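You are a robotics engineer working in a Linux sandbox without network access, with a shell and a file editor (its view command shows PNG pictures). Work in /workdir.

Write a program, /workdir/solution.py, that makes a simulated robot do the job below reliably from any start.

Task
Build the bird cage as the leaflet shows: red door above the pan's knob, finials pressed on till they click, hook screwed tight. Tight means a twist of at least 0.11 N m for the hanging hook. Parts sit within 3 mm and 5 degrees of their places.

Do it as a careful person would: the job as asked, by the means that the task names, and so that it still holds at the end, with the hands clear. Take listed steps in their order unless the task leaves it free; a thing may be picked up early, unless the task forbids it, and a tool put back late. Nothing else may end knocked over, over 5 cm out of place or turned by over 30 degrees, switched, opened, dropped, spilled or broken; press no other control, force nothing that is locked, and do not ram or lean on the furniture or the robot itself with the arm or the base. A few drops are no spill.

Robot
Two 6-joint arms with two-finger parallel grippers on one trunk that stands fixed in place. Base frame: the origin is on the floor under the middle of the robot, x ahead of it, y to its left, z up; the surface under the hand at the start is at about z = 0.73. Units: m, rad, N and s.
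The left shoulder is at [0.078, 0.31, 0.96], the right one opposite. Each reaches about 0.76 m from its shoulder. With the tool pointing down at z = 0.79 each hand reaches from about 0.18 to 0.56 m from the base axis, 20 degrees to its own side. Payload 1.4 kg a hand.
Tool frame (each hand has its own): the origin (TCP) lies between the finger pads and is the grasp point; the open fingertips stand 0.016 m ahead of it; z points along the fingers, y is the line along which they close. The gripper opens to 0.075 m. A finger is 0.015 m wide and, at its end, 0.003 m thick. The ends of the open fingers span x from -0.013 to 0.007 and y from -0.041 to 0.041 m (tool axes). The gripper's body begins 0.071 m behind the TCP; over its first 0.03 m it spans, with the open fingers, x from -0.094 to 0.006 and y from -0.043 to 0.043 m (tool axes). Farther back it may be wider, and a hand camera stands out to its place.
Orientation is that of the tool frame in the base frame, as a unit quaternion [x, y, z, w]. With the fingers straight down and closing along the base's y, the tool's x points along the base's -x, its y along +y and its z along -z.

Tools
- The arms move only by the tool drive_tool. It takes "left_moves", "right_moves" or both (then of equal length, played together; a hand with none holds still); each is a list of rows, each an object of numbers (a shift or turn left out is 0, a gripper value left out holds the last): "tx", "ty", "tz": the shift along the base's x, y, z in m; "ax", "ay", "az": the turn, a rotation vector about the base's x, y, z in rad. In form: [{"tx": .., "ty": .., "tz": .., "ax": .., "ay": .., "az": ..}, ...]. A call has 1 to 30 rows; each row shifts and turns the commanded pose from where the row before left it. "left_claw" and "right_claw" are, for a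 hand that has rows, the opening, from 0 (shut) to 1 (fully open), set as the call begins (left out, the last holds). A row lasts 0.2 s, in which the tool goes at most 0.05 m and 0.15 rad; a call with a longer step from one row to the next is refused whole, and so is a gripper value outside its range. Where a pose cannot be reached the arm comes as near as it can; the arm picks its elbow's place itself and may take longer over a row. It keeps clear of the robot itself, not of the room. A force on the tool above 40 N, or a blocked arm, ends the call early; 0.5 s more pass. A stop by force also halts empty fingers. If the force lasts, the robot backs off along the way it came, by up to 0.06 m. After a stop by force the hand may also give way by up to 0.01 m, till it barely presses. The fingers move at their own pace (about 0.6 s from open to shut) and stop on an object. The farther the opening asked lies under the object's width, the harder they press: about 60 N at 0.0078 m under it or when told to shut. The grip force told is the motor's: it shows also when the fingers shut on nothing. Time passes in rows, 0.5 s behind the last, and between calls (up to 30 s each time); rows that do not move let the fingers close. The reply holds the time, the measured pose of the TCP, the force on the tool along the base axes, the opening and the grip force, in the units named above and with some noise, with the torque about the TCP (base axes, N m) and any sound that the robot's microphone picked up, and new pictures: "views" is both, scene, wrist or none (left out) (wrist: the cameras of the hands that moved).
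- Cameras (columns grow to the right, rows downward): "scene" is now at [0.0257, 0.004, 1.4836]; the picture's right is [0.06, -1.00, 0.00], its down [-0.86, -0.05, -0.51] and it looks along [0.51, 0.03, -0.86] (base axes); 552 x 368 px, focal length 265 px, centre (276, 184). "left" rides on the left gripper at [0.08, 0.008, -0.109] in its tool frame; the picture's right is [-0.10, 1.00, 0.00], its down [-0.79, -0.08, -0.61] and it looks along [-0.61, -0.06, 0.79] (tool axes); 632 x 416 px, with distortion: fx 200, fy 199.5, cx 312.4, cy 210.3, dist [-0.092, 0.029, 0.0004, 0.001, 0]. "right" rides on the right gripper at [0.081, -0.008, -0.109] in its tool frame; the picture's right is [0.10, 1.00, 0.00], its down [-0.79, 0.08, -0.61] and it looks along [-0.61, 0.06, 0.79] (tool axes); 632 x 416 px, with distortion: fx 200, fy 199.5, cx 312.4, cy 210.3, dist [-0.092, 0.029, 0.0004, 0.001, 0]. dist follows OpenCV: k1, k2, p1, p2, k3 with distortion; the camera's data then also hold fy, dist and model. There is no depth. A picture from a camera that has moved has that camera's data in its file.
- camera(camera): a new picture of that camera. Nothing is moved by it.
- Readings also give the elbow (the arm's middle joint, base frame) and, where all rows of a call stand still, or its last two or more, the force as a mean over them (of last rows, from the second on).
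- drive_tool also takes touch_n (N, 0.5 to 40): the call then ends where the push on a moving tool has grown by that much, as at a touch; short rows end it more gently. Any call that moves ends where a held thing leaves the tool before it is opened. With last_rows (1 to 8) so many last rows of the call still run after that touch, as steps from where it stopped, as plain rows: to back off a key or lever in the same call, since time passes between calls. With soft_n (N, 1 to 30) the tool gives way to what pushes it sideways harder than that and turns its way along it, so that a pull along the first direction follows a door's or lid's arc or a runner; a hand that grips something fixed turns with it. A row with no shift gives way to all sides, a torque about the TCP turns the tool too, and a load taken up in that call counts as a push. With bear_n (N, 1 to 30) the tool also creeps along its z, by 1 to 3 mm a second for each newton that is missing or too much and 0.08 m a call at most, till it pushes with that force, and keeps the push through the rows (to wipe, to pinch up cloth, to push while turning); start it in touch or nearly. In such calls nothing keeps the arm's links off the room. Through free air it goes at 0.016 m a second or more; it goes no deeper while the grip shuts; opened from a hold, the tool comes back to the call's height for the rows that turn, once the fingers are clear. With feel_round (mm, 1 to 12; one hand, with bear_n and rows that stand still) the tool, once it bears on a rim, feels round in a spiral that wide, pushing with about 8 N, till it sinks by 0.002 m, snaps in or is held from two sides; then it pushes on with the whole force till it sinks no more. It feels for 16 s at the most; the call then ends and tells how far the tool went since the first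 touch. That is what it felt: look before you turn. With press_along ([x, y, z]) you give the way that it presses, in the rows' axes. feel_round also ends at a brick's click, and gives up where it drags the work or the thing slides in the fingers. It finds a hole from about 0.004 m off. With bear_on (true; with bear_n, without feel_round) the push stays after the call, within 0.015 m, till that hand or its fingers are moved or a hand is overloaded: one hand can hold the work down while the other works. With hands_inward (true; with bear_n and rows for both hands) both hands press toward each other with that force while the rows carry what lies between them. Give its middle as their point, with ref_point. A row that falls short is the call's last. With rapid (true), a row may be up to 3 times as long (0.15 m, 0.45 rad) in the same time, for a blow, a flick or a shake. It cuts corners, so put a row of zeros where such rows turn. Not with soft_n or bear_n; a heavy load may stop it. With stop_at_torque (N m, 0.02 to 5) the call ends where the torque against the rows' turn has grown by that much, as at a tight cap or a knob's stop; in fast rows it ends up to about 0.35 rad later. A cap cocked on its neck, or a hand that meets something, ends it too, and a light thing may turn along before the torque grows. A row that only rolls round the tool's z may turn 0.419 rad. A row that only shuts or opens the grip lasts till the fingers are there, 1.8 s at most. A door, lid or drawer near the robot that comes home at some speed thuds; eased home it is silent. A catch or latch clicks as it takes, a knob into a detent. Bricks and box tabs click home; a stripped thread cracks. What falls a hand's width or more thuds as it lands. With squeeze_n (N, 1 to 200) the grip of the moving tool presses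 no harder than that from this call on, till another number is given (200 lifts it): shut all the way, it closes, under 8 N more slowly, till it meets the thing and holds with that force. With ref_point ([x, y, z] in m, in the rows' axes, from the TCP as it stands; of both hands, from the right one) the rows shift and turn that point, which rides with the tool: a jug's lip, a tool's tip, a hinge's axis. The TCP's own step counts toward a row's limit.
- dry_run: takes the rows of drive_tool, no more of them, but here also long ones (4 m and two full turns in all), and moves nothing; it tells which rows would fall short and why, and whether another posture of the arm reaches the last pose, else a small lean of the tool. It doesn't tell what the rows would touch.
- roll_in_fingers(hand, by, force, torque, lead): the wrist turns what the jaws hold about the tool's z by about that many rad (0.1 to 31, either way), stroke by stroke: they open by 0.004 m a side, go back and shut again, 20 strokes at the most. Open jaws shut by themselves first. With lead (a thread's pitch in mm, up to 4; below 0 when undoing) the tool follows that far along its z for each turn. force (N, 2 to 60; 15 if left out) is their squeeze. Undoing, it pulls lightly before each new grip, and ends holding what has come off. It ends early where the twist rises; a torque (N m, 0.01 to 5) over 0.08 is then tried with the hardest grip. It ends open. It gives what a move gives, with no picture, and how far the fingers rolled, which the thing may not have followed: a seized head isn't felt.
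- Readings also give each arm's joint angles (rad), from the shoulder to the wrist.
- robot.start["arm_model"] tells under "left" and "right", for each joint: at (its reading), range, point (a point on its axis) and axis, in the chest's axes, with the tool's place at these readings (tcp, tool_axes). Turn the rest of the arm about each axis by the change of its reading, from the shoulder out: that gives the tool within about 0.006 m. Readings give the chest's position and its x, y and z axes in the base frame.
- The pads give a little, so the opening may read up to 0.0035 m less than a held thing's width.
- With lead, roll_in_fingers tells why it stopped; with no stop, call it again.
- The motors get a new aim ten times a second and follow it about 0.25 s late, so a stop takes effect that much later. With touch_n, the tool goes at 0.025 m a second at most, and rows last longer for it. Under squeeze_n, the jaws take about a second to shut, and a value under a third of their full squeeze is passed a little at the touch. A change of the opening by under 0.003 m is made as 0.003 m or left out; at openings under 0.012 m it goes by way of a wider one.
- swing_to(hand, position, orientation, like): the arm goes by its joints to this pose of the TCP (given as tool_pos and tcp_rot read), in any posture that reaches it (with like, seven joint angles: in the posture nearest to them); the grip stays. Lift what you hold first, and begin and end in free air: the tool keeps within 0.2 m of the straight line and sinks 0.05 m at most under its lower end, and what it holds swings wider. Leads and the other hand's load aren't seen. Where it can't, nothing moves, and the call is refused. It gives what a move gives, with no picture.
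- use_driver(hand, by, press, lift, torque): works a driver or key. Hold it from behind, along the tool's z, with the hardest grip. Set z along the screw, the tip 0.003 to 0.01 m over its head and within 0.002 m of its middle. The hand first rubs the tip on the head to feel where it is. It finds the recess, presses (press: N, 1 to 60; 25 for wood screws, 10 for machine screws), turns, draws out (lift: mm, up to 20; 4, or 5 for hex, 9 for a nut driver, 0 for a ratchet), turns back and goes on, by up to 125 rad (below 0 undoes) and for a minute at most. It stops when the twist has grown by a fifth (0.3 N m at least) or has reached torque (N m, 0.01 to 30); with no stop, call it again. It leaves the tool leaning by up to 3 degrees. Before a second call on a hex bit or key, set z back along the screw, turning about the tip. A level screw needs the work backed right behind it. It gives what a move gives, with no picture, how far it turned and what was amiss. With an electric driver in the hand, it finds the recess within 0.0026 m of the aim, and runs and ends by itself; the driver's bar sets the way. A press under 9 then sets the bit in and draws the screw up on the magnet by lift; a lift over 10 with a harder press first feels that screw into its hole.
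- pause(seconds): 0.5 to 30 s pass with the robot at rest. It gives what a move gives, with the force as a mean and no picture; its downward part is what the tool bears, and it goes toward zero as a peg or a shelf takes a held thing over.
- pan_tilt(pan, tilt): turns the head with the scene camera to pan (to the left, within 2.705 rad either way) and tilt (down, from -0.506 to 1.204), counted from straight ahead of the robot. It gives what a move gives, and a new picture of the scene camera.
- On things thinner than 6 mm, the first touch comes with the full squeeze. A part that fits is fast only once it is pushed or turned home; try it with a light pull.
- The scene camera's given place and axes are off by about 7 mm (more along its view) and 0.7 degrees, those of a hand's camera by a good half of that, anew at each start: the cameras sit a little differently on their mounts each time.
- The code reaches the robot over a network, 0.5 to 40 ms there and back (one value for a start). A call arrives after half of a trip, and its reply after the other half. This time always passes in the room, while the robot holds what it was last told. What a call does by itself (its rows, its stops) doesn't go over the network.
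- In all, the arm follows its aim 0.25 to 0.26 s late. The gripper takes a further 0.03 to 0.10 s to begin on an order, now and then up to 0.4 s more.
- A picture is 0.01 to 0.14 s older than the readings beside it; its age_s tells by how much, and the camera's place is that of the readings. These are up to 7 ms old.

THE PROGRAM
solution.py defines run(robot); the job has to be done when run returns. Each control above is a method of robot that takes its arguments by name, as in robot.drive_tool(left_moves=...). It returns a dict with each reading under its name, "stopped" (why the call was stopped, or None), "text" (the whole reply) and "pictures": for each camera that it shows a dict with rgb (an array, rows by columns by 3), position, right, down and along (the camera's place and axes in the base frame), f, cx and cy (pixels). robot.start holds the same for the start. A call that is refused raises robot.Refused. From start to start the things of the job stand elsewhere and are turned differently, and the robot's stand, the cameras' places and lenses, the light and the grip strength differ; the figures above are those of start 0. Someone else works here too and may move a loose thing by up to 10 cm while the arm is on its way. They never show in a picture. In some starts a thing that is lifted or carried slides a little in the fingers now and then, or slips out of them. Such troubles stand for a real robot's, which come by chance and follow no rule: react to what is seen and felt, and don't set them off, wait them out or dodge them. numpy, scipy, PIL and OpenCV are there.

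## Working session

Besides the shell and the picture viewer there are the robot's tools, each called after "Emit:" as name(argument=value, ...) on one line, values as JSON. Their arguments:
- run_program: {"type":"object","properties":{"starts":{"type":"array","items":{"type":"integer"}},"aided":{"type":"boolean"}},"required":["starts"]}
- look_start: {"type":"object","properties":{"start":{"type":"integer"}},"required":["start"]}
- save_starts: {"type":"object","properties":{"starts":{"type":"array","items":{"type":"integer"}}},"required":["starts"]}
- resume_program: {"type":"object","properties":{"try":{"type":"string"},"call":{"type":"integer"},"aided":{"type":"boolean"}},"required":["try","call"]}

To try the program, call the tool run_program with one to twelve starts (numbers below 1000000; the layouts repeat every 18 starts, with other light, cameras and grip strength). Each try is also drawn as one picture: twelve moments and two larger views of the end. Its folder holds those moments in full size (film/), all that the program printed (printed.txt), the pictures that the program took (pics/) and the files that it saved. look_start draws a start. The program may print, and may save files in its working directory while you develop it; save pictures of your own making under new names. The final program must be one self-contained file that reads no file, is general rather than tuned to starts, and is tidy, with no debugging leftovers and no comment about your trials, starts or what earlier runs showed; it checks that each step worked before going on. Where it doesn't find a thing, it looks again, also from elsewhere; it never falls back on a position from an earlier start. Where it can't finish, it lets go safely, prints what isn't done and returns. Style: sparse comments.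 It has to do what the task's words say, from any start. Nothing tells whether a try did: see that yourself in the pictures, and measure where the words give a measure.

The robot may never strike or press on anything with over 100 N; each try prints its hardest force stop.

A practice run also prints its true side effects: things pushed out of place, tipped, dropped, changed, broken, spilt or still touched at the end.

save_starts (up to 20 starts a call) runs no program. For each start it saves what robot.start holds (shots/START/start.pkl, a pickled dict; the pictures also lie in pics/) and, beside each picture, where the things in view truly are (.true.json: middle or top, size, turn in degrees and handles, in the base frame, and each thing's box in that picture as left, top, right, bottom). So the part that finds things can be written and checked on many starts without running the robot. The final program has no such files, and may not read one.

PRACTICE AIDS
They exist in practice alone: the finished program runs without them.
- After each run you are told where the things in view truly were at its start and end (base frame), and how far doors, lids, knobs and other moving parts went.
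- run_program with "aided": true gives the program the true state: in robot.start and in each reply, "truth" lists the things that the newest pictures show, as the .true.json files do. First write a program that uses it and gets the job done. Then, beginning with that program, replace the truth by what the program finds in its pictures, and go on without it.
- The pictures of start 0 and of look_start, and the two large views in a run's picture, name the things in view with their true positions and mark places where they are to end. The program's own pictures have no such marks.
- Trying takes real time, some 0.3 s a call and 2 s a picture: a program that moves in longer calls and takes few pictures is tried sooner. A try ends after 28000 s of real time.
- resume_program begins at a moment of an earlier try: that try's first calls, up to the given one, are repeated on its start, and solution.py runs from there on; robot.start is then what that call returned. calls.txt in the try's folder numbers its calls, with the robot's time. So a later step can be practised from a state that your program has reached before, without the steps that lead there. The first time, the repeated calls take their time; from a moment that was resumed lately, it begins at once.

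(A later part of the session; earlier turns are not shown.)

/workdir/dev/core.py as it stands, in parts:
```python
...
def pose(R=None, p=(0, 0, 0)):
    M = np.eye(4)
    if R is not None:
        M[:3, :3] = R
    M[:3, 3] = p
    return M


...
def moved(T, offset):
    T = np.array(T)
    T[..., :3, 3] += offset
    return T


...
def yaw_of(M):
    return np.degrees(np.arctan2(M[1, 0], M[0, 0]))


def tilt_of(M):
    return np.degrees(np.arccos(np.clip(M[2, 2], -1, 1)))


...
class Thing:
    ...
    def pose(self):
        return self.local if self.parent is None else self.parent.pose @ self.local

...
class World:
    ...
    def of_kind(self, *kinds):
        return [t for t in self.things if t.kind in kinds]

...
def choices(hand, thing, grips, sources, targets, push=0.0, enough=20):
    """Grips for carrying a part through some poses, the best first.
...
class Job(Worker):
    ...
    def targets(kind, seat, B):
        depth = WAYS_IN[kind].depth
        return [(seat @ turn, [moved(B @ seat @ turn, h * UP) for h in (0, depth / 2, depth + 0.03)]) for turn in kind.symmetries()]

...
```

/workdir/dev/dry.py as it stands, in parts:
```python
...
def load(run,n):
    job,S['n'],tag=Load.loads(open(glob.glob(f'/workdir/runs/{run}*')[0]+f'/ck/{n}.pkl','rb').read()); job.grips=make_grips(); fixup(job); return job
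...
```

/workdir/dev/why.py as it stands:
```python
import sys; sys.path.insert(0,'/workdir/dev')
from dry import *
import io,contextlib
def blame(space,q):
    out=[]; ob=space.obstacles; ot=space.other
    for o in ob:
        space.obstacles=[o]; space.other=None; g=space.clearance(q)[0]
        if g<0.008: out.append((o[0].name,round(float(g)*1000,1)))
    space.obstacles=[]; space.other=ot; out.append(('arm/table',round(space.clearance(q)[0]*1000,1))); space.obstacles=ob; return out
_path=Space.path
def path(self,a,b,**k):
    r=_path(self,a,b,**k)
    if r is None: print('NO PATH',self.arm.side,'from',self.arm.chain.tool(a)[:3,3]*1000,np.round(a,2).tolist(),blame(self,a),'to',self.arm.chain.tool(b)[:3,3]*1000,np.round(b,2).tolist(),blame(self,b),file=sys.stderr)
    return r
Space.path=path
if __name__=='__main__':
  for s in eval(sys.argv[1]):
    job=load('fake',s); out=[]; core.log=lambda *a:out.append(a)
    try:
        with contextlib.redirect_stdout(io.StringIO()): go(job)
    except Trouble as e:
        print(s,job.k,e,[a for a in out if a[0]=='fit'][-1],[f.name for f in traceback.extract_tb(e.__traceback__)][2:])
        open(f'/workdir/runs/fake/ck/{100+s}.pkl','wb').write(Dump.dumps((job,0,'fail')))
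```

```bash
cd /workdir && cat > /tmp/p.py <<'E'
import sys; sys.path.insert(0,'/workdir/dev')
from why import *
nm=lambda c:(round(c.frame[0,3]*1000),round(yaw_of(c.frame)),round(180-tilt_of(c.pose)),round(c.pose[2,3]*1000),round(float(c.score),2))
for s,b in ((13,(370,100,-75)),(17,(430,50,-83)),(8,(370,-70,-97))):
    job=load('fake',s); base=job.one(BASE); B=at(b[0],b[1],730,b[2]); base.parent,base.local=None,B; L,R=job.hands.values()
    for post, seat in zip(job.world.of_kind(POST), SEATS[POST]): post.parent, post.local = base, seat
    print(s,[(t.kind.name[:5],(t.pose[:2,3]*1000).round().tolist(),round(yaw_of(t.pose))) for t in job.world.of_kind(SHORT,LONG,DOOR,REST,BLOCK)])
    for kind in (SHORT,LONG,DOOR):
        panel=job.one(kind); src=[panel.pose, moved(panel.pose, 0.048 * UP)]; g=job.grips[kind]
        f=choices(L,panel,g,[],[(None,src)],enough=199); print('  ',kind.name,'take',len(f),[nm(c) for c in f[:3]])
        for seat in SEATS[kind]:
            for h in (L,R)[:1+(kind is SHORT)]:
                f=choices(h,panel,g,[],job.targets(kind,seat,B),enough=199); print('      seat',h.side,len(f),[nm(c) for c in f[:4]])
E
python3 /tmp/p.py
```

```text
13 [('post ', [306.0, 492.0], 87), ('perch', [473.0, 295.0], 0), ('short', [468.0, 400.0], -22), ('short', [487.0, 449.0], -22), ('plain', [507.0, 497.0], -22), ('door ', [527.0, 545.0], -22)]
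   short panel take 83 [(-50, 0, 35, 126, 0.25), (-35, 0, 35, 126, 0.25), (-18, 0, 35, 126, 0.25)]
      seat left 35 [(0, 180, 35, 126, 0.25), (-18, 180, 35, 126, 0.25), (-18, 180, 45, 125, 0.22), (0, 180, 45, 125, 0.19)]
      seat right 2 [(-35, 180, 65, 129, -0.19), (-18, 180, 65, 121, -0.22)]
      seat left 15 [(18, 0, 45, 125, 0.19), (0, 0, 45, 125, 0.19), (18, 0, 55, 123, 0.17), (18, 0, 55, 131, 0.09)]
      seat right 26 [(-18, 0, 35, 126, 0.23), (0, 0, 35, 126, 0.22), (18, 0, 45, 125, 0.22), (0, 0, 45, 125, 0.21)]
   plain panel take 73 [(-50, 0, 35, 126, 0.25), (-35, 0, 35, 126, 0.25), (-18, 0, 35, 126, 0.25)]
      seat left 50 [(0, 0, 45, 125, 0.22), (-18, 0, 45, 125, 0.22), (0, 180, 45, 125, 0.22), (18, 180, 45, 125, 0.22)]
   door panel take 49 [(-18, 0, 35, 126, 0.25), (0, 0, 35, 126, 0.25), (0, 0, 45, 125, 0.22)]
      seat left 86 [(0, 0, 35, 126, 0.25), (18, 180, 35, 126, 0.25), (0, 180, 35, 126, 0.25), (-35, 0, 35, 126, 0.25)]
17 [('post ', [398.0, 311.0], 91), ('perch', [603.0, 240.0], 2), ('short', [527.0, 390.0], -34), ('short', [556.0, 434.0], -34), ('plain', [585.0, 477.0], -34), ('door ', [614.0, 520.0], -34)]
   short panel take 81 [(-50, 0, 35, 126, 0.25), (-35, 0, 35, 126, 0.25), (-18, 0, 35, 126, 0.25)]
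      seat left 34 [(0, 180, 35, 126, 0.25), (-18, 180, 35, 126, 0.25), (18, 180, 35, 126, 0.23), (-18, 180, 45, 125, 0.22)]
      seat right 2 [(-35, 180, 65, 129, -0.19), (-18, 180, 65, 121, -0.22)]
      seat left 8 [(18, 0, 55, 123, 0.08), (18, 0, 55, 131, -0.02), (35, 0, 65, 129, -0.05), (35, 0, 55, 131, -0.08)]
      seat right 24 [(-18, 0, 35, 126, 0.23), (18, 0, 45, 125, 0.22), (0, 0, 45, 125, 0.21), (0, 0, 35, 126, 0.21)]
   plain panel take 44 [(-50, 0, 45, 125, 0.22), (-35, 0, 45, 125, 0.22), (-18, 0, 45, 125, 0.22)]
      seat left 14 [(0, 180, 55, 123, 0.09), (0, 0, 55, 123, 0.09), (0, 180, 55, 131, -0.02), (0, 0, 55, 131, -0.02)]
   door panel take 3 [(35, 0, 65, 129, -0.05), (18, 0, 65, 121, -0.08), (18, 0, 55, 123, -0.28)]
      seat left 70 [(0, 0, 35, 126, 0.25), (18, 180, 35, 126, 0.25), (0, 180, 35, 126, 0.25), (-18, 0, 35, 126, 0.25)]
8 [('post ', [264.0, 190.0], 92), ('perch', [460.0, 88.0], -4), ('short', [525.0, 238.0], 12), ('short', [514.0, 289.0], 12), ('plain', [503.0, 340.0], 12), ('door ', [492.0, 391.0], 12)]
   short panel take 81 [(-50, 0, 35, 126, 0.25), (-35, 0, 35, 126, 0.25), (-18, 0, 35, 126, 0.25)]
      seat left 29 [(0, 180, 35, 126, 0.25), (-18, 180, 35, 126, 0.25), (18, 180, 35, 126, 0.23), (-18, 180, 45, 125, 0.22)]
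      seat right 16 [(0, 180, 45, 125, 0.2), (-18, 180, 45, 125, 0.18), (-18, 180, 55, 123, 0.17), (0, 180, 45, 133, 0.1)]
      seat left 2 [(35, 0, 65, 129, -0.18), (18, 0, 65, 121, -0.21)]
      seat right 37 [(0, 0, 35, 126, 0.25), (18, 0, 35, 126, 0.25), (-18, 0, 35, 126, 0.23), (18, 0, 45, 125, 0.22)]
   plain panel take 77 [(-50, 0, 35, 126, 0.25), (-35, 0, 35, 126, 0.25), (-18, 0, 35, 126, 0.25)]
      seat left 6 [(0, 180, 65, 121, -0.09), (0, 0, 65, 121, -0.09), (-18, 180, 65, 129, -0.26), (18, 0, 65, 129, -0.26)]
   door panel take 77 [(-50, 0, 35, 126, 0.25), (-35, 0, 35, 126, 0.25), (-18, 0, 35, 126, 0.25)]
      seat left 54 [(-18, 0, 35, 126, 0.25), (0, 0, 35, 126, 0.25), (18, 180, 35, 126, 0.25), (0, 180, 35, 126, 0.25)]
```

```bash
cd /workdir && ls src dev && wc -l src/*.py && cat src/k_job.py
```

```text
dev:
__pycache__
ad.sh
alldry.py
armfit.py
ba0.py
ba1.py
ba2.py
ba3.pkl
bashow.py
build.py
cfg.txt
core.py
crops.py
dims.py
dry.py
edges.py
ex.py
exp.py
fake.py
feas.py
feas2.py
finger0.py
finger1.py
fit_small.py
fric.py
fric2.py
harness.py
kin0.py
leaf.py
models0.py
mont.py
ortho.py
ortho2.py
ov.py
pick.py
raw.py
show.py
slides.py
stiff.py
sub.py
t.py
t.sh
te.py
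tf.py
tp.py
why.py
x1.py
x10.py
x2.py
x3.py
x4.py
x5.py
x6.py
x7.py
x8.py
x9.py

src:
a_geo.py
b_parts.py
c_view.py
d_arm.py
e_world.py
f_find.py
g_plan.py
h_hand.py
i_grip.py
j_work.py
k_job.py
   187 src/a_geo.py
   197 src/b_parts.py
   238 src/c_view.py
    88 src/d_arm.py
   295 src/e_world.py
   137 src/f_find.py
   190 src/g_plan.py
   144 src/h_hand.py
   137 src/i_grip.py
   437 src/j_work.py
   592 src/k_job.py
  2642 total


# ---------------------------------------------------------------- the job

CORNERS = [(x, y) for y in (70, -70) for x in (90, -90)]
PAN_SEAT = at(0, -12.2, 8.2)
BOSS_TOP, STUD_TOP, PITCH = 46.8, 57.8, 1.0
TIGHT = 0.25
HEADINGS = np.array([pose(rz(a)) for a in range(0, 360, 5)])
SEATS = {
    GRATE: [at(0, 0, 38)],
    CUP: [at(40 * s, 0, 45) for s in SIGNS],
    POST: [at(x, y, 14.2) for x, y in CORNERS],
    SHORT: [at(90 * s, 0, 45.8, 90 * s) for s in SIGNS],
    PERCH: [at(0, 28 * s, 137.1) for s in (1, -1)],
    LONG: [at(0, 70, 45.8)],
    DOOR: [at(0, -70, 45.8)],
    ROOF: [at(0, 0, 186.8)],
    FINIAL: [at(x, y, 195) for x, y in CORNERS],
    HOOK: [at(0, 0, 233.6)],
}


class WayIn:
    """How a part is led into its opening, one corner first. Sizes in mm, angles in degrees."""

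    def __init__(self, corner, depth, lean=(0, 0), back=(0, 0), dip=2, above=5):
        self.corners = QUARTERS * np.r_[corner, 0] * MM
        self.lean, self.back = np.radians(np.r_[lean, 0]), np.r_[back, 0] * MM
        self.depth, self.dip, self.above = np.multiply((depth, dip, above), MM)

    def pose(self, corner, height, back, lean):
        """The part in the frame of its seat."""
        side = np.sign(corner)
        return pose(rot(lean * np.cross(UP, side * self.lean)), corner - back * side * self.back + (self.depth + height) * UP) @ shift(*-corner)


WAYS_IN = {
    GRATE: WayIn((76.2, 58.2), 7.8, (2.5, 3), (2, 2), 3),
    CUP: WayIn((11, 11), 9, (8.5, 8.5), (1.2, 1.2), 3),
    POST: WayIn((5.9, 5.9), 31.6, (9, 9), (2, 2), 2),
    SHORT: WayIn((63.5, 2.9), 139.7, (1.5, 10), (1, 1.5), 2),
    LONG: WayIn((83.5, 2.9), 139.7, (1.2, 10), (1, 1.5), 2),
    DOOR: WayIn((83.5, 2.9), 139.7, (1.2, 10), (1, 1.5), 2),
    ROOF: WayIn((90, 70), 20.4),
    FINIAL: WayIn((1, 1), 12.2),
}


def level(M):
    return pose(rz(yaw_of(M)), M[:3, 3])


def pan_drawn(out, up=0):
    return at(0, -out, up) @ PAN_SEAT


class Job(Worker):
    onlooker = None

    # ---- base and pan

    def pickups(self):
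        """For the parts that are taken from beside the standing cage: balls that cover the hand at each good grip."""
        found = []
        for thing in self.world.of_kind(PERCH, ROOF):
            grips = self.grips[thing.kind]
            balls, sources = hand_balls(grips.opening), [(None, [thing.pose, moved(thing.pose, grips.lift * UP)])]
            tools = [[thing.pose @ moved(c.pose, d * c.away) for d in (0, 0.05)]
                     for hand in self.hands.values() for c in choices(hand, thing, grips, [], sources, enough=8)]
            if tools:
                found.append((np.array([[apply(T, balls[:, :3]) for T in pair] for pair in tools]), balls[:, 3]))
        return found

    def panel_heading(self):
        """1 or -1: which way along a short panel the left hand points when it takes it from the rack."""
        panel = self.one(SHORT).pose
        return np.sign(panel[:3, 0] @ (panel[:3, 3] - self.hands['left'].arm.chain.foot))

    def ease_of_work(self, B, pickups):
        """Roughly how far the joints stay from their limits, and the hands from the cage, while it is built at B."""
        left, right = (self.hands[side].arm for side in ('left', 'right'))
        toward = self.grips[SHORT].frames[:, 0, 0] * self.panel_heading()

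        def rooms(arm, kind, seats, G):
            T = np.array([B @ seat @ G for seat in seats])
            return np.minimum(*(joint_room(arm.reach(moved(T, h * UP))) for h in (0, self.grips[kind].entry + 0.025)))

        def room(arm, kind, seats, usable=...):
            return rooms(arm, kind, seats, self.grips[kind].poses[usable]).max()

        found = [room(left, POST, [seat]) for seat in SEATS[POST]] + [room(left, k, SEATS[k]) for k in (LONG, DOOR)]
        found += [room(right, FINIAL, [seat]) for seat in SEATS[FINIAL]] + [room(right, ROOF, SEATS[ROOF])]
        found += [max(min(room(left, SHORT, [a], toward > 0), room(right, SHORT, [b], toward < 0)) for a, b in (SEATS[SHORT], SEATS[SHORT][::-1]))]
        swings = [rooms(arm, HOOK, SEATS[HOOK][0] @ HEADINGS[::2], self.grips[HOOK].poses[:3]) for arm in (right, left)]
        found += [0.15 + max(np.minimum(swing, np.roll(swing, span, 0)).max() for swing in swings[:hands]) for hands, span in ((1, 8), (2, 13))]
        for P, radii in pickups:
            gaps = CAGE.distance(apply(inv(B), P.reshape(-1, 3))).reshape(P.shape[:-1]) - radii
            found.append(0.1 + 30 * min(gaps.min((1, 2)).max(), 0.02))
        return min(found) + 0.3 * np.mean(np.minimum(found, 0.4))

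    def panel_score(self, B):
        """Score of the worst grip that the panels would need with the base at B and the posts in it."""
        base, posts = self.one(BASE), self.world.of_kind(POST)
        left, right = self.hands.values()
        kept = [(t, t.parent, t.local) for t in [base] + posts]
        base.parent, base.local = None, B
        for post, seat in zip(posts, SEATS[POST]):
            post.parent, post.local = base, seat

        def score(hand, kind, seat):
            panel, grips, targets = self.one(kind), self.grips[kind], self.targets(kind, seat, B)
            sources = [panel.pose, moved(panel.pose, grips.lift * UP)]
            if hand is left:
                return max((c.score for c in choices(left, panel, grips, sources, targets, enough=8)), default=-1)
            firsts = [c for c in choices(left, panel, grips, [], [(None, sources)], enough=99) if c.score > 0.05]
            firsts = sorted(firsts, key=lambda c: -abs(apply(c.pose, -0.06 * UP)[0]))[:8]
            seconds = choices(right, panel, grips, [], targets, enough=40)
            return next((b.score for b in seconds if any(a.leaves_room(b) for a in firsts)), -1)

        scores = [score(left, SHORT, seat) for seat in SEATS[SHORT]]
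        scores = [s if s > 0.1 else max(s, score(right, SHORT, seat)) for s, seat in zip(scores, SEATS[SHORT])]
        worst = min(scores + [score(left, kind, SEATS[kind][0]) for kind in (LONG, DOOR)])
        for thing, parent, local in kept:
            thing.parent, thing.local = parent, local
        return worst

    def slide_base(self, route):
        """Grips a wall of the base and slides it over the table, as far along a route as one grip allows."""
        base, world = self.one(BASE), self.world
        for count in range(len(route), 0, -1):
            if choice := choose(self.free_hands(), base, self.grips[BASE], [base.pose], [(None, route[:count][::-1])]):
                break
        else:
            raise Trouble('no hand can slide the base')
        hand = choice.hand
        self.park(self.other(hand))
        self.take(base, choice)
        try:
            for X in route[:count] + route[count - 1:count]:
                hand.line(X @ inv(level(base.pose)) @ hand.aimed, step=0.008, force=0 * UP)
                world.shake(base, spread(1, 1, 0.5, 0.7, 0.7, 1.5), choice.frame)
                world.tie(base, world.table, inv(world.table.pose) @ level(base.pose), spread(99, 99, 99, 0.2, 0.2, 99))
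                hand.look(base)
                log('slid', mmdeg(untwist(inv(X) @ base.pose)), hand.force)
                if np.linalg.norm((hand.aimed - hand.pose)[:3, 3]) > 0.03:
                    raise Trouble('the base is stuck')
        finally:
            hand.line(hand.pose, force=0 * UP)
            place = level(inv(world.table.pose) @ base.pose)
            world.put(base, world.table, moved(place, -place[2, 3] * UP), spread(3, 3, 0.2, 0.1, 0.1, 2))
            hand.open(choice.grips.opening)
            self.withdraw(choice)
        hand.look(*(t for t in world.things if t.rides_on(base)))
        self.expect(base)

    def pan_has_way(self, B, floor):
        """Whether the pan could be slid into a base that stands at B."""
        poses = np.array([B @ pan_drawn(out) for out in (34, 95, 158)])
        reach = max(joint_room(hand.arm.reach(poses[:, None] @ self.grips[PAN].poses)).min(0).max() for hand in self.hands.values())
        return reach > 0.12 and floor.room(np.concatenate([apply(X, PAN.points) for X in poses])) > 0.006

    def turn_base(self):
        """Makes the base's slot face free table."""
        base = self.one(BASE)
        for _ in range(5):
            lane, floor = Floor(self.world, base, self.front, [self.one(PAN)]), Floor(self.world, base, self.front)
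            if abs(wrap(yaw_of(base.pose) + 90)) < 20 and self.pan_has_way(base.pose, lane):
                return
            nodes = (node for _, node in floor.explore() if floor.nodes[node, 3] == 270 and self.pan_has_way(floor.pose(node), lane))
            node = next(nodes, None)
            if node is None:
                break
            self.slide_base(floor.route(node))
        raise Trouble('there is no room to slide the pan in')

    def bring_base_near(self):
        """Slides the base to where both hands can work on it. If the grate lies in the way, one hand takes it early."""
        self.make_sure(SHORT)
        base, grate, pickups = self.one(BASE), self.one(GRATE), self.pickups()

        @cache
        def rough(x, y, yaw):
            return self.ease_of_work(pose(rz(yaw), (x, y, TABLE_Z)), pickups)

        @cache
        def ease(x, y, yaw):
            return rough(x, y, yaw) + min(self.panel_score(pose(rz(yaw), (x, y, TABLE_Z))) - 0.1, 0)

        def best(*ignored):
            floor, found = Floor(self.world, base, self.front, ignored), (-9, 0)
            places = [(2e-5 * effort, node, tuple(floor.nodes[node, [0, 1, 3]])) for effort, node in floor.explore()]
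            places = [(rough(*p) - cost, cost, node, p) for cost, node, p in places if p[0] < 0.48 and abs(p[1]) < 0.13 and abs(p[2] - 270) < 20]
            for bound, cost, node, place in sorted(places, reverse=True)[:120]:
                if bound > found[0]:
                    found = max(found, (ease(*place) - cost, node))
            return *found, floor

        for _ in range(5):
            (gain, node, floor), (more, other, wider) = best(), best(grate)
            now = ease(*base.pose[:2, 3], yaw_of(base.pose))
            log('work pose', floor.nodes[node] * 1000, round(gain, 2), round(more, 2), round(now, 2))
            if more > gain + 0.08 and gain < 0.4:
                self.park(self.fetch(grate, self.targets(GRATE, SEATS[GRATE][0], wider.pose(other))).hand)
            elif gain > now + 0.06:
                self.slide_base(floor.route(node))
            else:
                break
        if ease(*base.pose[:2, 3], yaw_of(base.pose)) < -0.3:
            raise Trouble('the base cannot be brought within reach')

    def fit_pan(self):
        base, pan = self.one(BASE), self.one(PAN)
        if not pan.in_hand:
            self.make_sure(BASE)
            self.turn_base()
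        choice = self.fetch(pan, [(PAN_SEAT, [base.pose @ pan_drawn(*p) for p in ((34, 1), (95, 2), (158, 2), (158, 30))])])
        hand = choice.hand

        def tool(out, up):
            return base.pose @ pan_drawn(out, up) @ inv(pan.local)

        def goes_in(out, up):
            """The base slides under a few newtons, so a pan that catches shows only by lagging behind."""
            hand.line(tool(out, up), step=0.005, touch_n=6, trust=0)
            lag = (tool(out, up) - hand.pose)[:3, 3] @ base.pose[:3, 1]
            if lag > 0.005:
                self.world.shake(base, spread(1, 10, 0, 0, 0, 1))
            hand.look(pan, base)
            log('pan off', mmdeg(self.off_seat(pan, pan_drawn(out))), 'lag %.1f' % (lag * 1000), base.fit)
            return self.off_seat(pan, pan_drawn(out))[1] > -0.007

        hand.travel(tool(158, 30))
        for up in (1.8, 2.8, 0.8, 1.8):
            hand.look(pan, base)
            self.expect(base)
            for out in (154, 150, 147, 144):
                hand.line(tool(out, up), trust=0.7)
                hand.look(pan, base)
                log('nose', (apply(inv(base.pose) @ pan.pose, [(-.074, .069, 0), (.074, .069, 0)]) * 1000 - (0, 0, 8.2)).ravel())
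            if all(goes_in(*stage) for stage in ((126, up), (98, 1.5), (66, 1), (34, 1))):
                self.let_go(pan, choice, base)
                return hand.look(base, pan)
            hand.line(tool(158, 2), step=0.006)
        raise Trouble('the pan does not go into its slot')

    def push_pan(self):
        """Pushes the pan home by its knob with shut fingers."""
        base, pan, world = self.one(BASE), self.one(PAN), self.world
        poke = Grips(PAN, [((0, -106, 10), range(0, 360, 15))], (0, 15, 30, 45), 15, 6, 0, 0, 0, gap=0)
        choice = choose(self.free_hands(), pan, poke, [pan.pose], [(None, [base.pose @ pan_drawn(-10)])])
        if choice is None:
            raise Trouble("no hand reaches the pan's knob")
        hand = choice.hand
        self.park(self.other(hand))
        hand.travel(pan.pose @ moved(choice.pose, 0.04 * choice.away), width=0)
        hand.look(base, pan)
        hand.line(pan.pose @ choice.pose, step=0.008)
        gap = PAN.distance(apply(inv(pan.pose) @ hand.pose, hand_balls(0)[:, :3])).min()
        inward = base.pose[:3, 1]
        hand.line(moved(hand.pose, (gap - self.off_seat(pan, PAN_SEAT)[1] + 0.004) * inward), step=0.004, touch_n=6)
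        world.shake(base, spread(2, 3, 0, 0, 0, 1))
        world.put(pan, base, PAN_SEAT, spread(1, 4, 0.3, 0.2, 0.2, 0.7))
        hand.line(moved(hand.pose, -0.01 * inward), moved(hand.pose, 0.05 * UP - 0.025 * inward))
        hand.look(base, pan)
        self.expect(base)
        if pan.fit < 0.5:
            self.guess(hand.picture, pan, base, [pan_drawn(out) for out in range(0, 45, 8)], spread(1, 4, 0.3, 0.2, 0.2, 0.7))
        log('pan off', mmdeg(self.off_seat(pan, PAN_SEAT)), mmdeg(world.doubt(pan, base)))
        if pan.fit < 0.3 or self.off_seat(pan, PAN_SEAT)[1] < -0.002:
            raise Trouble('the pan is not home')
        pan.seated = base.seated = True

    # ---- parts that go in from above

    def off_seat(self, thing, seat):
        """Shift and turn of a part from its seat, in the axes of the base."""
        M = inv(self.one(BASE).pose) @ thing.pose
        return np.r_[M[:3, 3] - seat[:3, 3], rotvec(M[:3, :3] @ seat[:3, :3].T)]

    def look(self, hand, thing):
        for eye in (hand, self.onlooker):
            if eye:
                eye.look(self.one(BASE), thing)

    @staticmethod
    def targets(kind, seat, B):
        depth = WAYS_IN[kind].depth
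        return [(seat @ turn, [moved(B @ seat @ turn, h * UP) for h in (0, depth / 2, depth + 0.03)]) for turn in kind.symmetries()]

    def fit(self, thing, seat):
        base, way = self.one(BASE), WAYS_IN[thing.kind]
        targets = self.targets(thing.kind, seat, base.pose)

        def tool(height):
            return base.pose @ shift(0, 0, height) @ seat @ inv(thing.local)

        for _ in range(3):
            self.onlooker = None
            choice = self.fetch(thing, targets, push=30 * (thing.kind is FINIAL))
            hand, seat = choice.hand, choice.seat
            hand.travel(tool(way.depth + 0.03))
            self.look(hand, thing)
            if thing.kind in (SHORT, LONG, DOOR):
                self.call_onlooker(thing, choice)
            if not choice.has_slid(thing):
                break
        checkpoint(self, 'hover')
        for corner in (self.corners(thing, choice) * 6)[:6]:
            for near in (0.003, min(0.6 * way.depth, 0.012)) * self.lean_in(thing, choice, corner):
                hand.line(tool(0), step=0.005, force=-1.0 * UP, touch_n=5)
                self.look(hand, thing)
                log('down', mmdeg(self.off_seat(thing, seat)))
                if self.press(thing, choice) if thing.kind is FINIAL else self.off_seat(thing, seat)[2] < near:
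                    return self.release(thing, choice, seat)
            hand.line(tool(way.depth + 0.008), step=0.005)
        raise Trouble(f'the {thing.kind.name} does not go in')

    def call_onlooker(self, thing, choice):
        """A hand sees its own panel only edge-on, so the other hand's camera watches the grooves."""
        hand, onlooker, way = choice.hand, self.other(choice.hand), WAYS_IN[thing.kind]
        seat = self.one(BASE).pose @ choice.seat
        poses = [seat @ way.pose(corner, h, 0, lean) for corner in way.corners[:2] for h, lean in ((0, 1), (-way.depth, 0))]
        postures = [q for q in hand.arm.reach(np.array(poses) @ inv(thing.local)) if joint_room(q) > 0]
        if self.view(onlooker, apply(seat, way.corners + (way.depth + 0.01) * UP), 0.21, 20, seat[:3, 1], postures):
            self.onlooker = onlooker
            onlooker.look(thing, self.one(BASE))

    def corners(self, thing, choice):
        """Corners of a part that it can be led in with, the easiest first."""
        way, hand, base = WAYS_IN[thing.kind], choice.hand, self.one(BASE)
        space, found = Space(self.world, hand.arm, choice.grips.opening, [thing], NO_POINTS), []
        for corner in way.corners:
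            Q = hand.arm.reach(np.array([base.pose @ choice.seat @ way.pose(corner, h, 0, 1) @ inv(thing.local) for h in (0.01, -0.004)]))
            if joint_room(Q).min() > 0.03:
                found.append((min(joint_room(Q).min(), 0.2) + 20 * min(space.clearance(Q).min(), 0.008), corner))
        return [corner for _, corner in sorted(found, key=lambda f: -f[0])]

    def lean_in(self, thing, choice, corner):
        """Dips one corner of the part into the opening, slides it to the wall and sets the part upright."""
        base, hand, way = self.one(BASE), choice.hand, WAYS_IN[thing.kind]

        def tool(*state):
            return base.pose @ choice.seat @ way.pose(corner, *state) @ inv(thing.local)

        def lean_on(down, sideways, *states):
            force = (base.pose @ choice.seat)[:3, :3] @ unit(np.sign(corner) * way.back) * sideways - down * UP
            hand.line(*(tool(*state) for state in states), step=0.003, force=force, point=apply(thing.local, corner * (corner[0] < 0.05, 1, 1)))

        def tell(tag):
            M = inv(choice.seat) @ inv(base.pose) @ thing.pose
            p = (apply(M, corner) - corner - way.depth * UP) * 1000 * (np.sign(corner) + UP)
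            log('  ', tag, p, np.degrees(rotvec(M[:3, :3])), hand.force)

        hand.line(tool(way.above, 1, 1), step=0.008)
        self.look(hand, thing)
        tell('hover %s' % np.sign(corner[:2]))
        lean_on(0.5, 0, (0.002, 1, 1), (-way.dip, 1, 1))
        tell('dip')
        if way.lean.any():
            lean_on(0.9, 0.7, (-way.dip, 0, 1))
            tell('slid')
            lean_on(1.6, 0.3, *[(-way.dip - 0.004 * t, 0, 1 - t) for t in (1 / 3, 2 / 3, 1)])
            tell('up')
        lean_on(1, 0, (-way.dip - 0.004, 0, 0))
        self.look(hand, thing)
        tell('seen')
        lowest = inv(choice.seat) @ inv(base.pose) @ thing.pose
        return bool(apply(lowest, way.corners)[:, 2].max() < way.depth - 0.002)

    def press(self, thing, choice):
        """Pushes a finial down harder and harder; True once it is heard to snap on."""
        hand = choice.hand
        self.rig.heard, T = '', hand.pose
        for push in range(8, 33, 4):
            hand.line(T, force=-push * UP)
            if snapped := re.search('heard:.*(snap|click)', self.rig.heard):
                break
        hand.line(T, force=0 * UP)
        log('  pressed', push, bool(snapped), mmdeg(self.off_seat(thing, choice.seat)))
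        return bool(snapped)

    def release(self, thing, choice, seat):
        base = self.one(BASE)
        self.let_go(thing, choice, base)
        self.look(choice.hand, thing)
        off = self.off_seat(thing, seat)
        log('seated', thing.kind.name, mmdeg(off), mmdeg(self.world.doubt(thing, base)))
        if thing.kind is not FINIAL:
            self.expect(thing)
            if (np.abs(off) > spread(5, 5, 4, 5, 5, 5 if thing.kind.turns else 180)).any():
                raise Trouble(f'the {thing.kind.name} does not sit right')
        self.world.tie(thing, base, seat, spread(0.8, 0.8, 0.8, 0.7, 0.7, 1))
        thing.seated = True

    def fit_perch(self, thing, seat):
        """A perch is lowered past the top rails at an angle, then turned square over its cradles."""
        base = self.one(BASE)
        ways = [[shift(0, 0, h) @ seat for h in (0, 0.018)] + [at(0, 0, z, yaw) for z in (156, 185, 230)] for yaw in (-20, 20)]
        choice = self.fetch(thing, [([X @ turn for X in way], [base.pose @ X @ turn for X in way]) for way in ways for turn in PERCH.symmetries()])
        hand, way = choice.hand, choice.seat

        def tool(X):
            return base.pose @ X @ inv(thing.local)

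        hand.travel(tool(way[4]))
        hand.look(thing, base)
        for _ in range(3):
            for X in (shift(0, 0, 0.012) @ way[3], way[2], way[1]):
                hand.line(tool(X), step=0.005, touch_n=5)
                hand.look(thing, base)
                log('perch', mmdeg(self.off_seat(thing, X)))
            hand.line(tool(way[0]), step=0.004, force=-0.7 * UP)
            hand.look(thing, base)
            off = self.off_seat(thing, way[0])
            log('down', mmdeg(off))
            if off[2] + 0.08 * abs(off[4]) < 0.004:
                return self.release(thing, choice, way[0])
            hand.line(*map(tool, way[1:]), step=0.005)
        raise Trouble('the perch does not drop into its cradles')

    # ---- the hook

    def fit_hook(self, thing, seat):
        if thing.parent is not self.one(ROOF):
            self.start_thread(thing, seat)
        self.screw_down(thing)
        thing.seated = True

    def start_thread(self, thing, seat):
        """Sets the nut on the stud and turns it under a light push until it has sunk onto the thread."""
        base, roof = self.one(BASE), self.one(ROOF)
        targets = [(X, [base.pose @ X @ at(0, 0, h, yaw) for h, yaw in ((0, 0), (30, 0), (0, -40), (0, -80))])
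                   for X in seat @ at(0, 0, 11) @ HEADINGS[::3]]
        choice = self.fetch(thing, targets)
        hand, yaw = choice.hand, yaw_of(inv(roof.pose) @ base.pose @ choice.seat)

        def tool(height, turn):
            return roof.pose @ at(0, 0, height, yaw - turn) @ inv(thing.local)

        hand.travel(tool(STUD_TOP + 30, 0))
        hand.look(thing, roof)
        checkpoint(self, 'hover')
        for _ in range(5):
            hand.line(tool(STUD_TOP + 5, 0), step=0.008)
            hand.look(thing, roof)
            hand.line(tool(STUD_TOP - 1, 0), step=0.003, force=-1.0 * UP)
            hand.line(*(tool(STUD_TOP - 3, turn) for turn in (20, 40, 60, 40, 20, 0, 20, 40, 60, 80)), force=-1.5 * UP)
            hand.look(thing, roof)
            M = inv(roof.pose) @ thing.pose
            log('thread', M[:3, 3] * 1000)
            if M[2, 3] < (STUD_TOP - 2) * MM and np.linalg.norm(M[:2, 3]) < 0.004:
                hand.line(hand.pose, force=0 * UP)
                self.world.put(thing, roof, at(0, 0, M[2, 3] / MM, yaw_of(M)), spread(0.2, 0.2, 0.7, 0.2, 0.2, 3))
                hand.open(choice.grips.opening)
                return self.withdraw(choice)
            hand.line(*(tool(STUD_TOP + 5, turn) for turn in (80, 40)))
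        raise Trouble('the hook does not go onto its stud')

    def widest_swing(self, thing):
        """The hand and the grip that can turn the hook farthest in one stroke, and the headings that they reach."""
        grips, found = self.grips[HOOK], []
        for hand, index in product(self.hands.values(), range(3)):
            axis = self.one(ROOF).pose @ shift(0, 0, thing.local[2, 3])
            reached = np.tile(joint_room(hand.arm.reach(axis @ HEADINGS @ grips.poses[index])) > 0.08, 2)
            first = np.argmax(reached[1:] & ~reached[:-1]) + 1
            headings = 5 * (first + np.arange(min(np.argmin(reached[first:]), 34)))
            found.append((len(headings), Choice(hand, grips, index, None, 0), headings))
        _, choice, headings = max(found, key=lambda f: f[0])
        if len(headings) < 25:
            raise Trouble('no hand has room to turn the hook')
        return choice, headings

    def screw_down(self, thing):
        """Turns the nut in strokes, taking it each time with its ring along the fingers, until it is tight."""
        roof, world, (choice, headings) = self.one(ROOF), self.world, self.widest_swing(thing)
        hand, middle = choice.hand, np.median(headings)

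        def tool(heading):
            return roof.pose @ at(0, 0, thing.local[2, 3] / MM, heading) @ choice.pose

        def heading():
            return middle + wrap(yaw_of(inv(roof.pose) @ hand.pose @ inv(choice.pose)) - middle)

        def arc(end):
            return [tool(a) for a in np.linspace(heading(), end, 8)[1:]]

        def along_ring(within):
            return headings[np.abs(wrap(headings - yaw_of(thing.local), 180)) < within]

        self.park(self.other(hand))
        away = rz(yaw_of(roof.pose) + middle) @ choice.away
        hand.travel(moved(tool(middle), 0.06 * away), width=choice.grips.opening)
        for back in (0.025, 0):
            hand.look(roof)
            hand.line(moved(tool(middle), back * away), step=0.008)
        snug = False
        for _ in range(60):
            hand.look(roof)
            log('screw', thing.local[:3, 3] * 1000, round(yaw_of(thing.local)), thing.fit, snug)
            if thing.fit < 0.3:
                thing.astray = True
                raise Trouble('the hook has come off its stud')
            hand.line(*arc(along_ring(33)[-1]), turn=0.13)
            hand.shut(200 if snug else 20)
            start, twist = heading(), 0.0
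            if snug:
                for k, end in enumerate(np.arange(start - 2, max(start - 32, headings[0]), -2)):
                    hand.line(tool(end), force=0 * UP)
                    twist = hand.torque[2]
                    log('  twist', k, twist)
                    if twist > TIGHT or (k > 3 and twist < 0.05):
                        break
                snug = twist >= 0.05
            else:
                push = 1.5 if thing.local[2, 3] > (STUD_TOP - 5) * MM else 0
                snug = not hand.line(*arc(headings[0]), turn=0.1, force=-push * UP, stop_at_torque=0.11)
            hand.line(hand.pose, force=0 * UP)
            turned = start - heading()
            thing.local = thing.local @ at(0, 0, -PITCH * turned / 360, -turned)
            world.shake(thing, spread(0, 0, 0.2, 0, 0, 8))
            hand.open(choice.grips.opening)
            if twist > TIGHT:
                hand.look(roof)
                log('tight', thing.local[:3, 3] * 1000, twist)
                self.withdraw(choice)
                if thing.local[2, 3] < (BOSS_TOP + 2) * MM:
                    return
                raise Trouble('the hook binds before it is down')
        raise Trouble('the hook does not get tight')

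    # ---- the whole job

    def fit_next(self, kind, seat):
        """Fits the part of this kind that is already in hand, else the loose one nearest to the middle."""
        self.onlooker = None
        if kind is LONG:
            self.make_sure(kind)
        loose = [t for t in self.world.of_kind(kind) if not t.seated]
        thing = min(loose, key=lambda t: (t.home is None, abs(t.pose[1, 3])))
        {PERCH: self.fit_perch, HOOK: self.fit_hook}.get(kind, self.fit)(thing, seat)

    def steps(self):
        yield 'finding the kit', self.survey
        yield 'the pan', self.fit_pan
        yield 'pushing the pan home', self.push_pan
        yield 'bringing the base within reach', self.bring_base_near
        yield 'the pan, which creeps as the base slides', self.push_pan
        for kind, seats in SEATS.items():
            for k, seat in enumerate(seats):
                yield f'{kind.name} {k + 1} of {len(seats)}', partial(self.fit_next, kind, seat)

    def attempt(self, step):
        self.world.berth = 0.0
        for tries_left in range(4, -1, -1):
            try:
                if tries_left < 4:
                    self.recover()
                if self.world.fences:
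                    self.notice_changes()
                return step()
            except Trouble as trouble:
                log('TROUBLE', trouble)
                checkpoint(self, 'trouble')
                if not tries_left:
                    raise

    def give_up(self):
        """Puts back what the hands hold and takes them clear."""
        for hand in self.hands.values():
            with suppress(Trouble):
                if hand.held:
                    self.put_back(hand)
            with suppress(Trouble):
                if hand.held:
                    hand.line(moved(hand.pose, (TABLE_Z - hand.held.pose[2, 3]) * UP), step=0.005, touch_n=3)
            with suppress(Trouble):
                hand.open(OPEN_WIDTH)
                self.park(hand)


def run(robot):
    job = Job(robot)
    steps = list(job.steps())
    for k, (_, step) in enumerate(steps):
        try:
            job.attempt(step)
        except Trouble as trouble:
            job.give_up()
            print(f'Stopped: {trouble}. Not done: ' + ', '.join(name for name, _ in steps[k:]))
            return
    print('The bird cage is built.')
```

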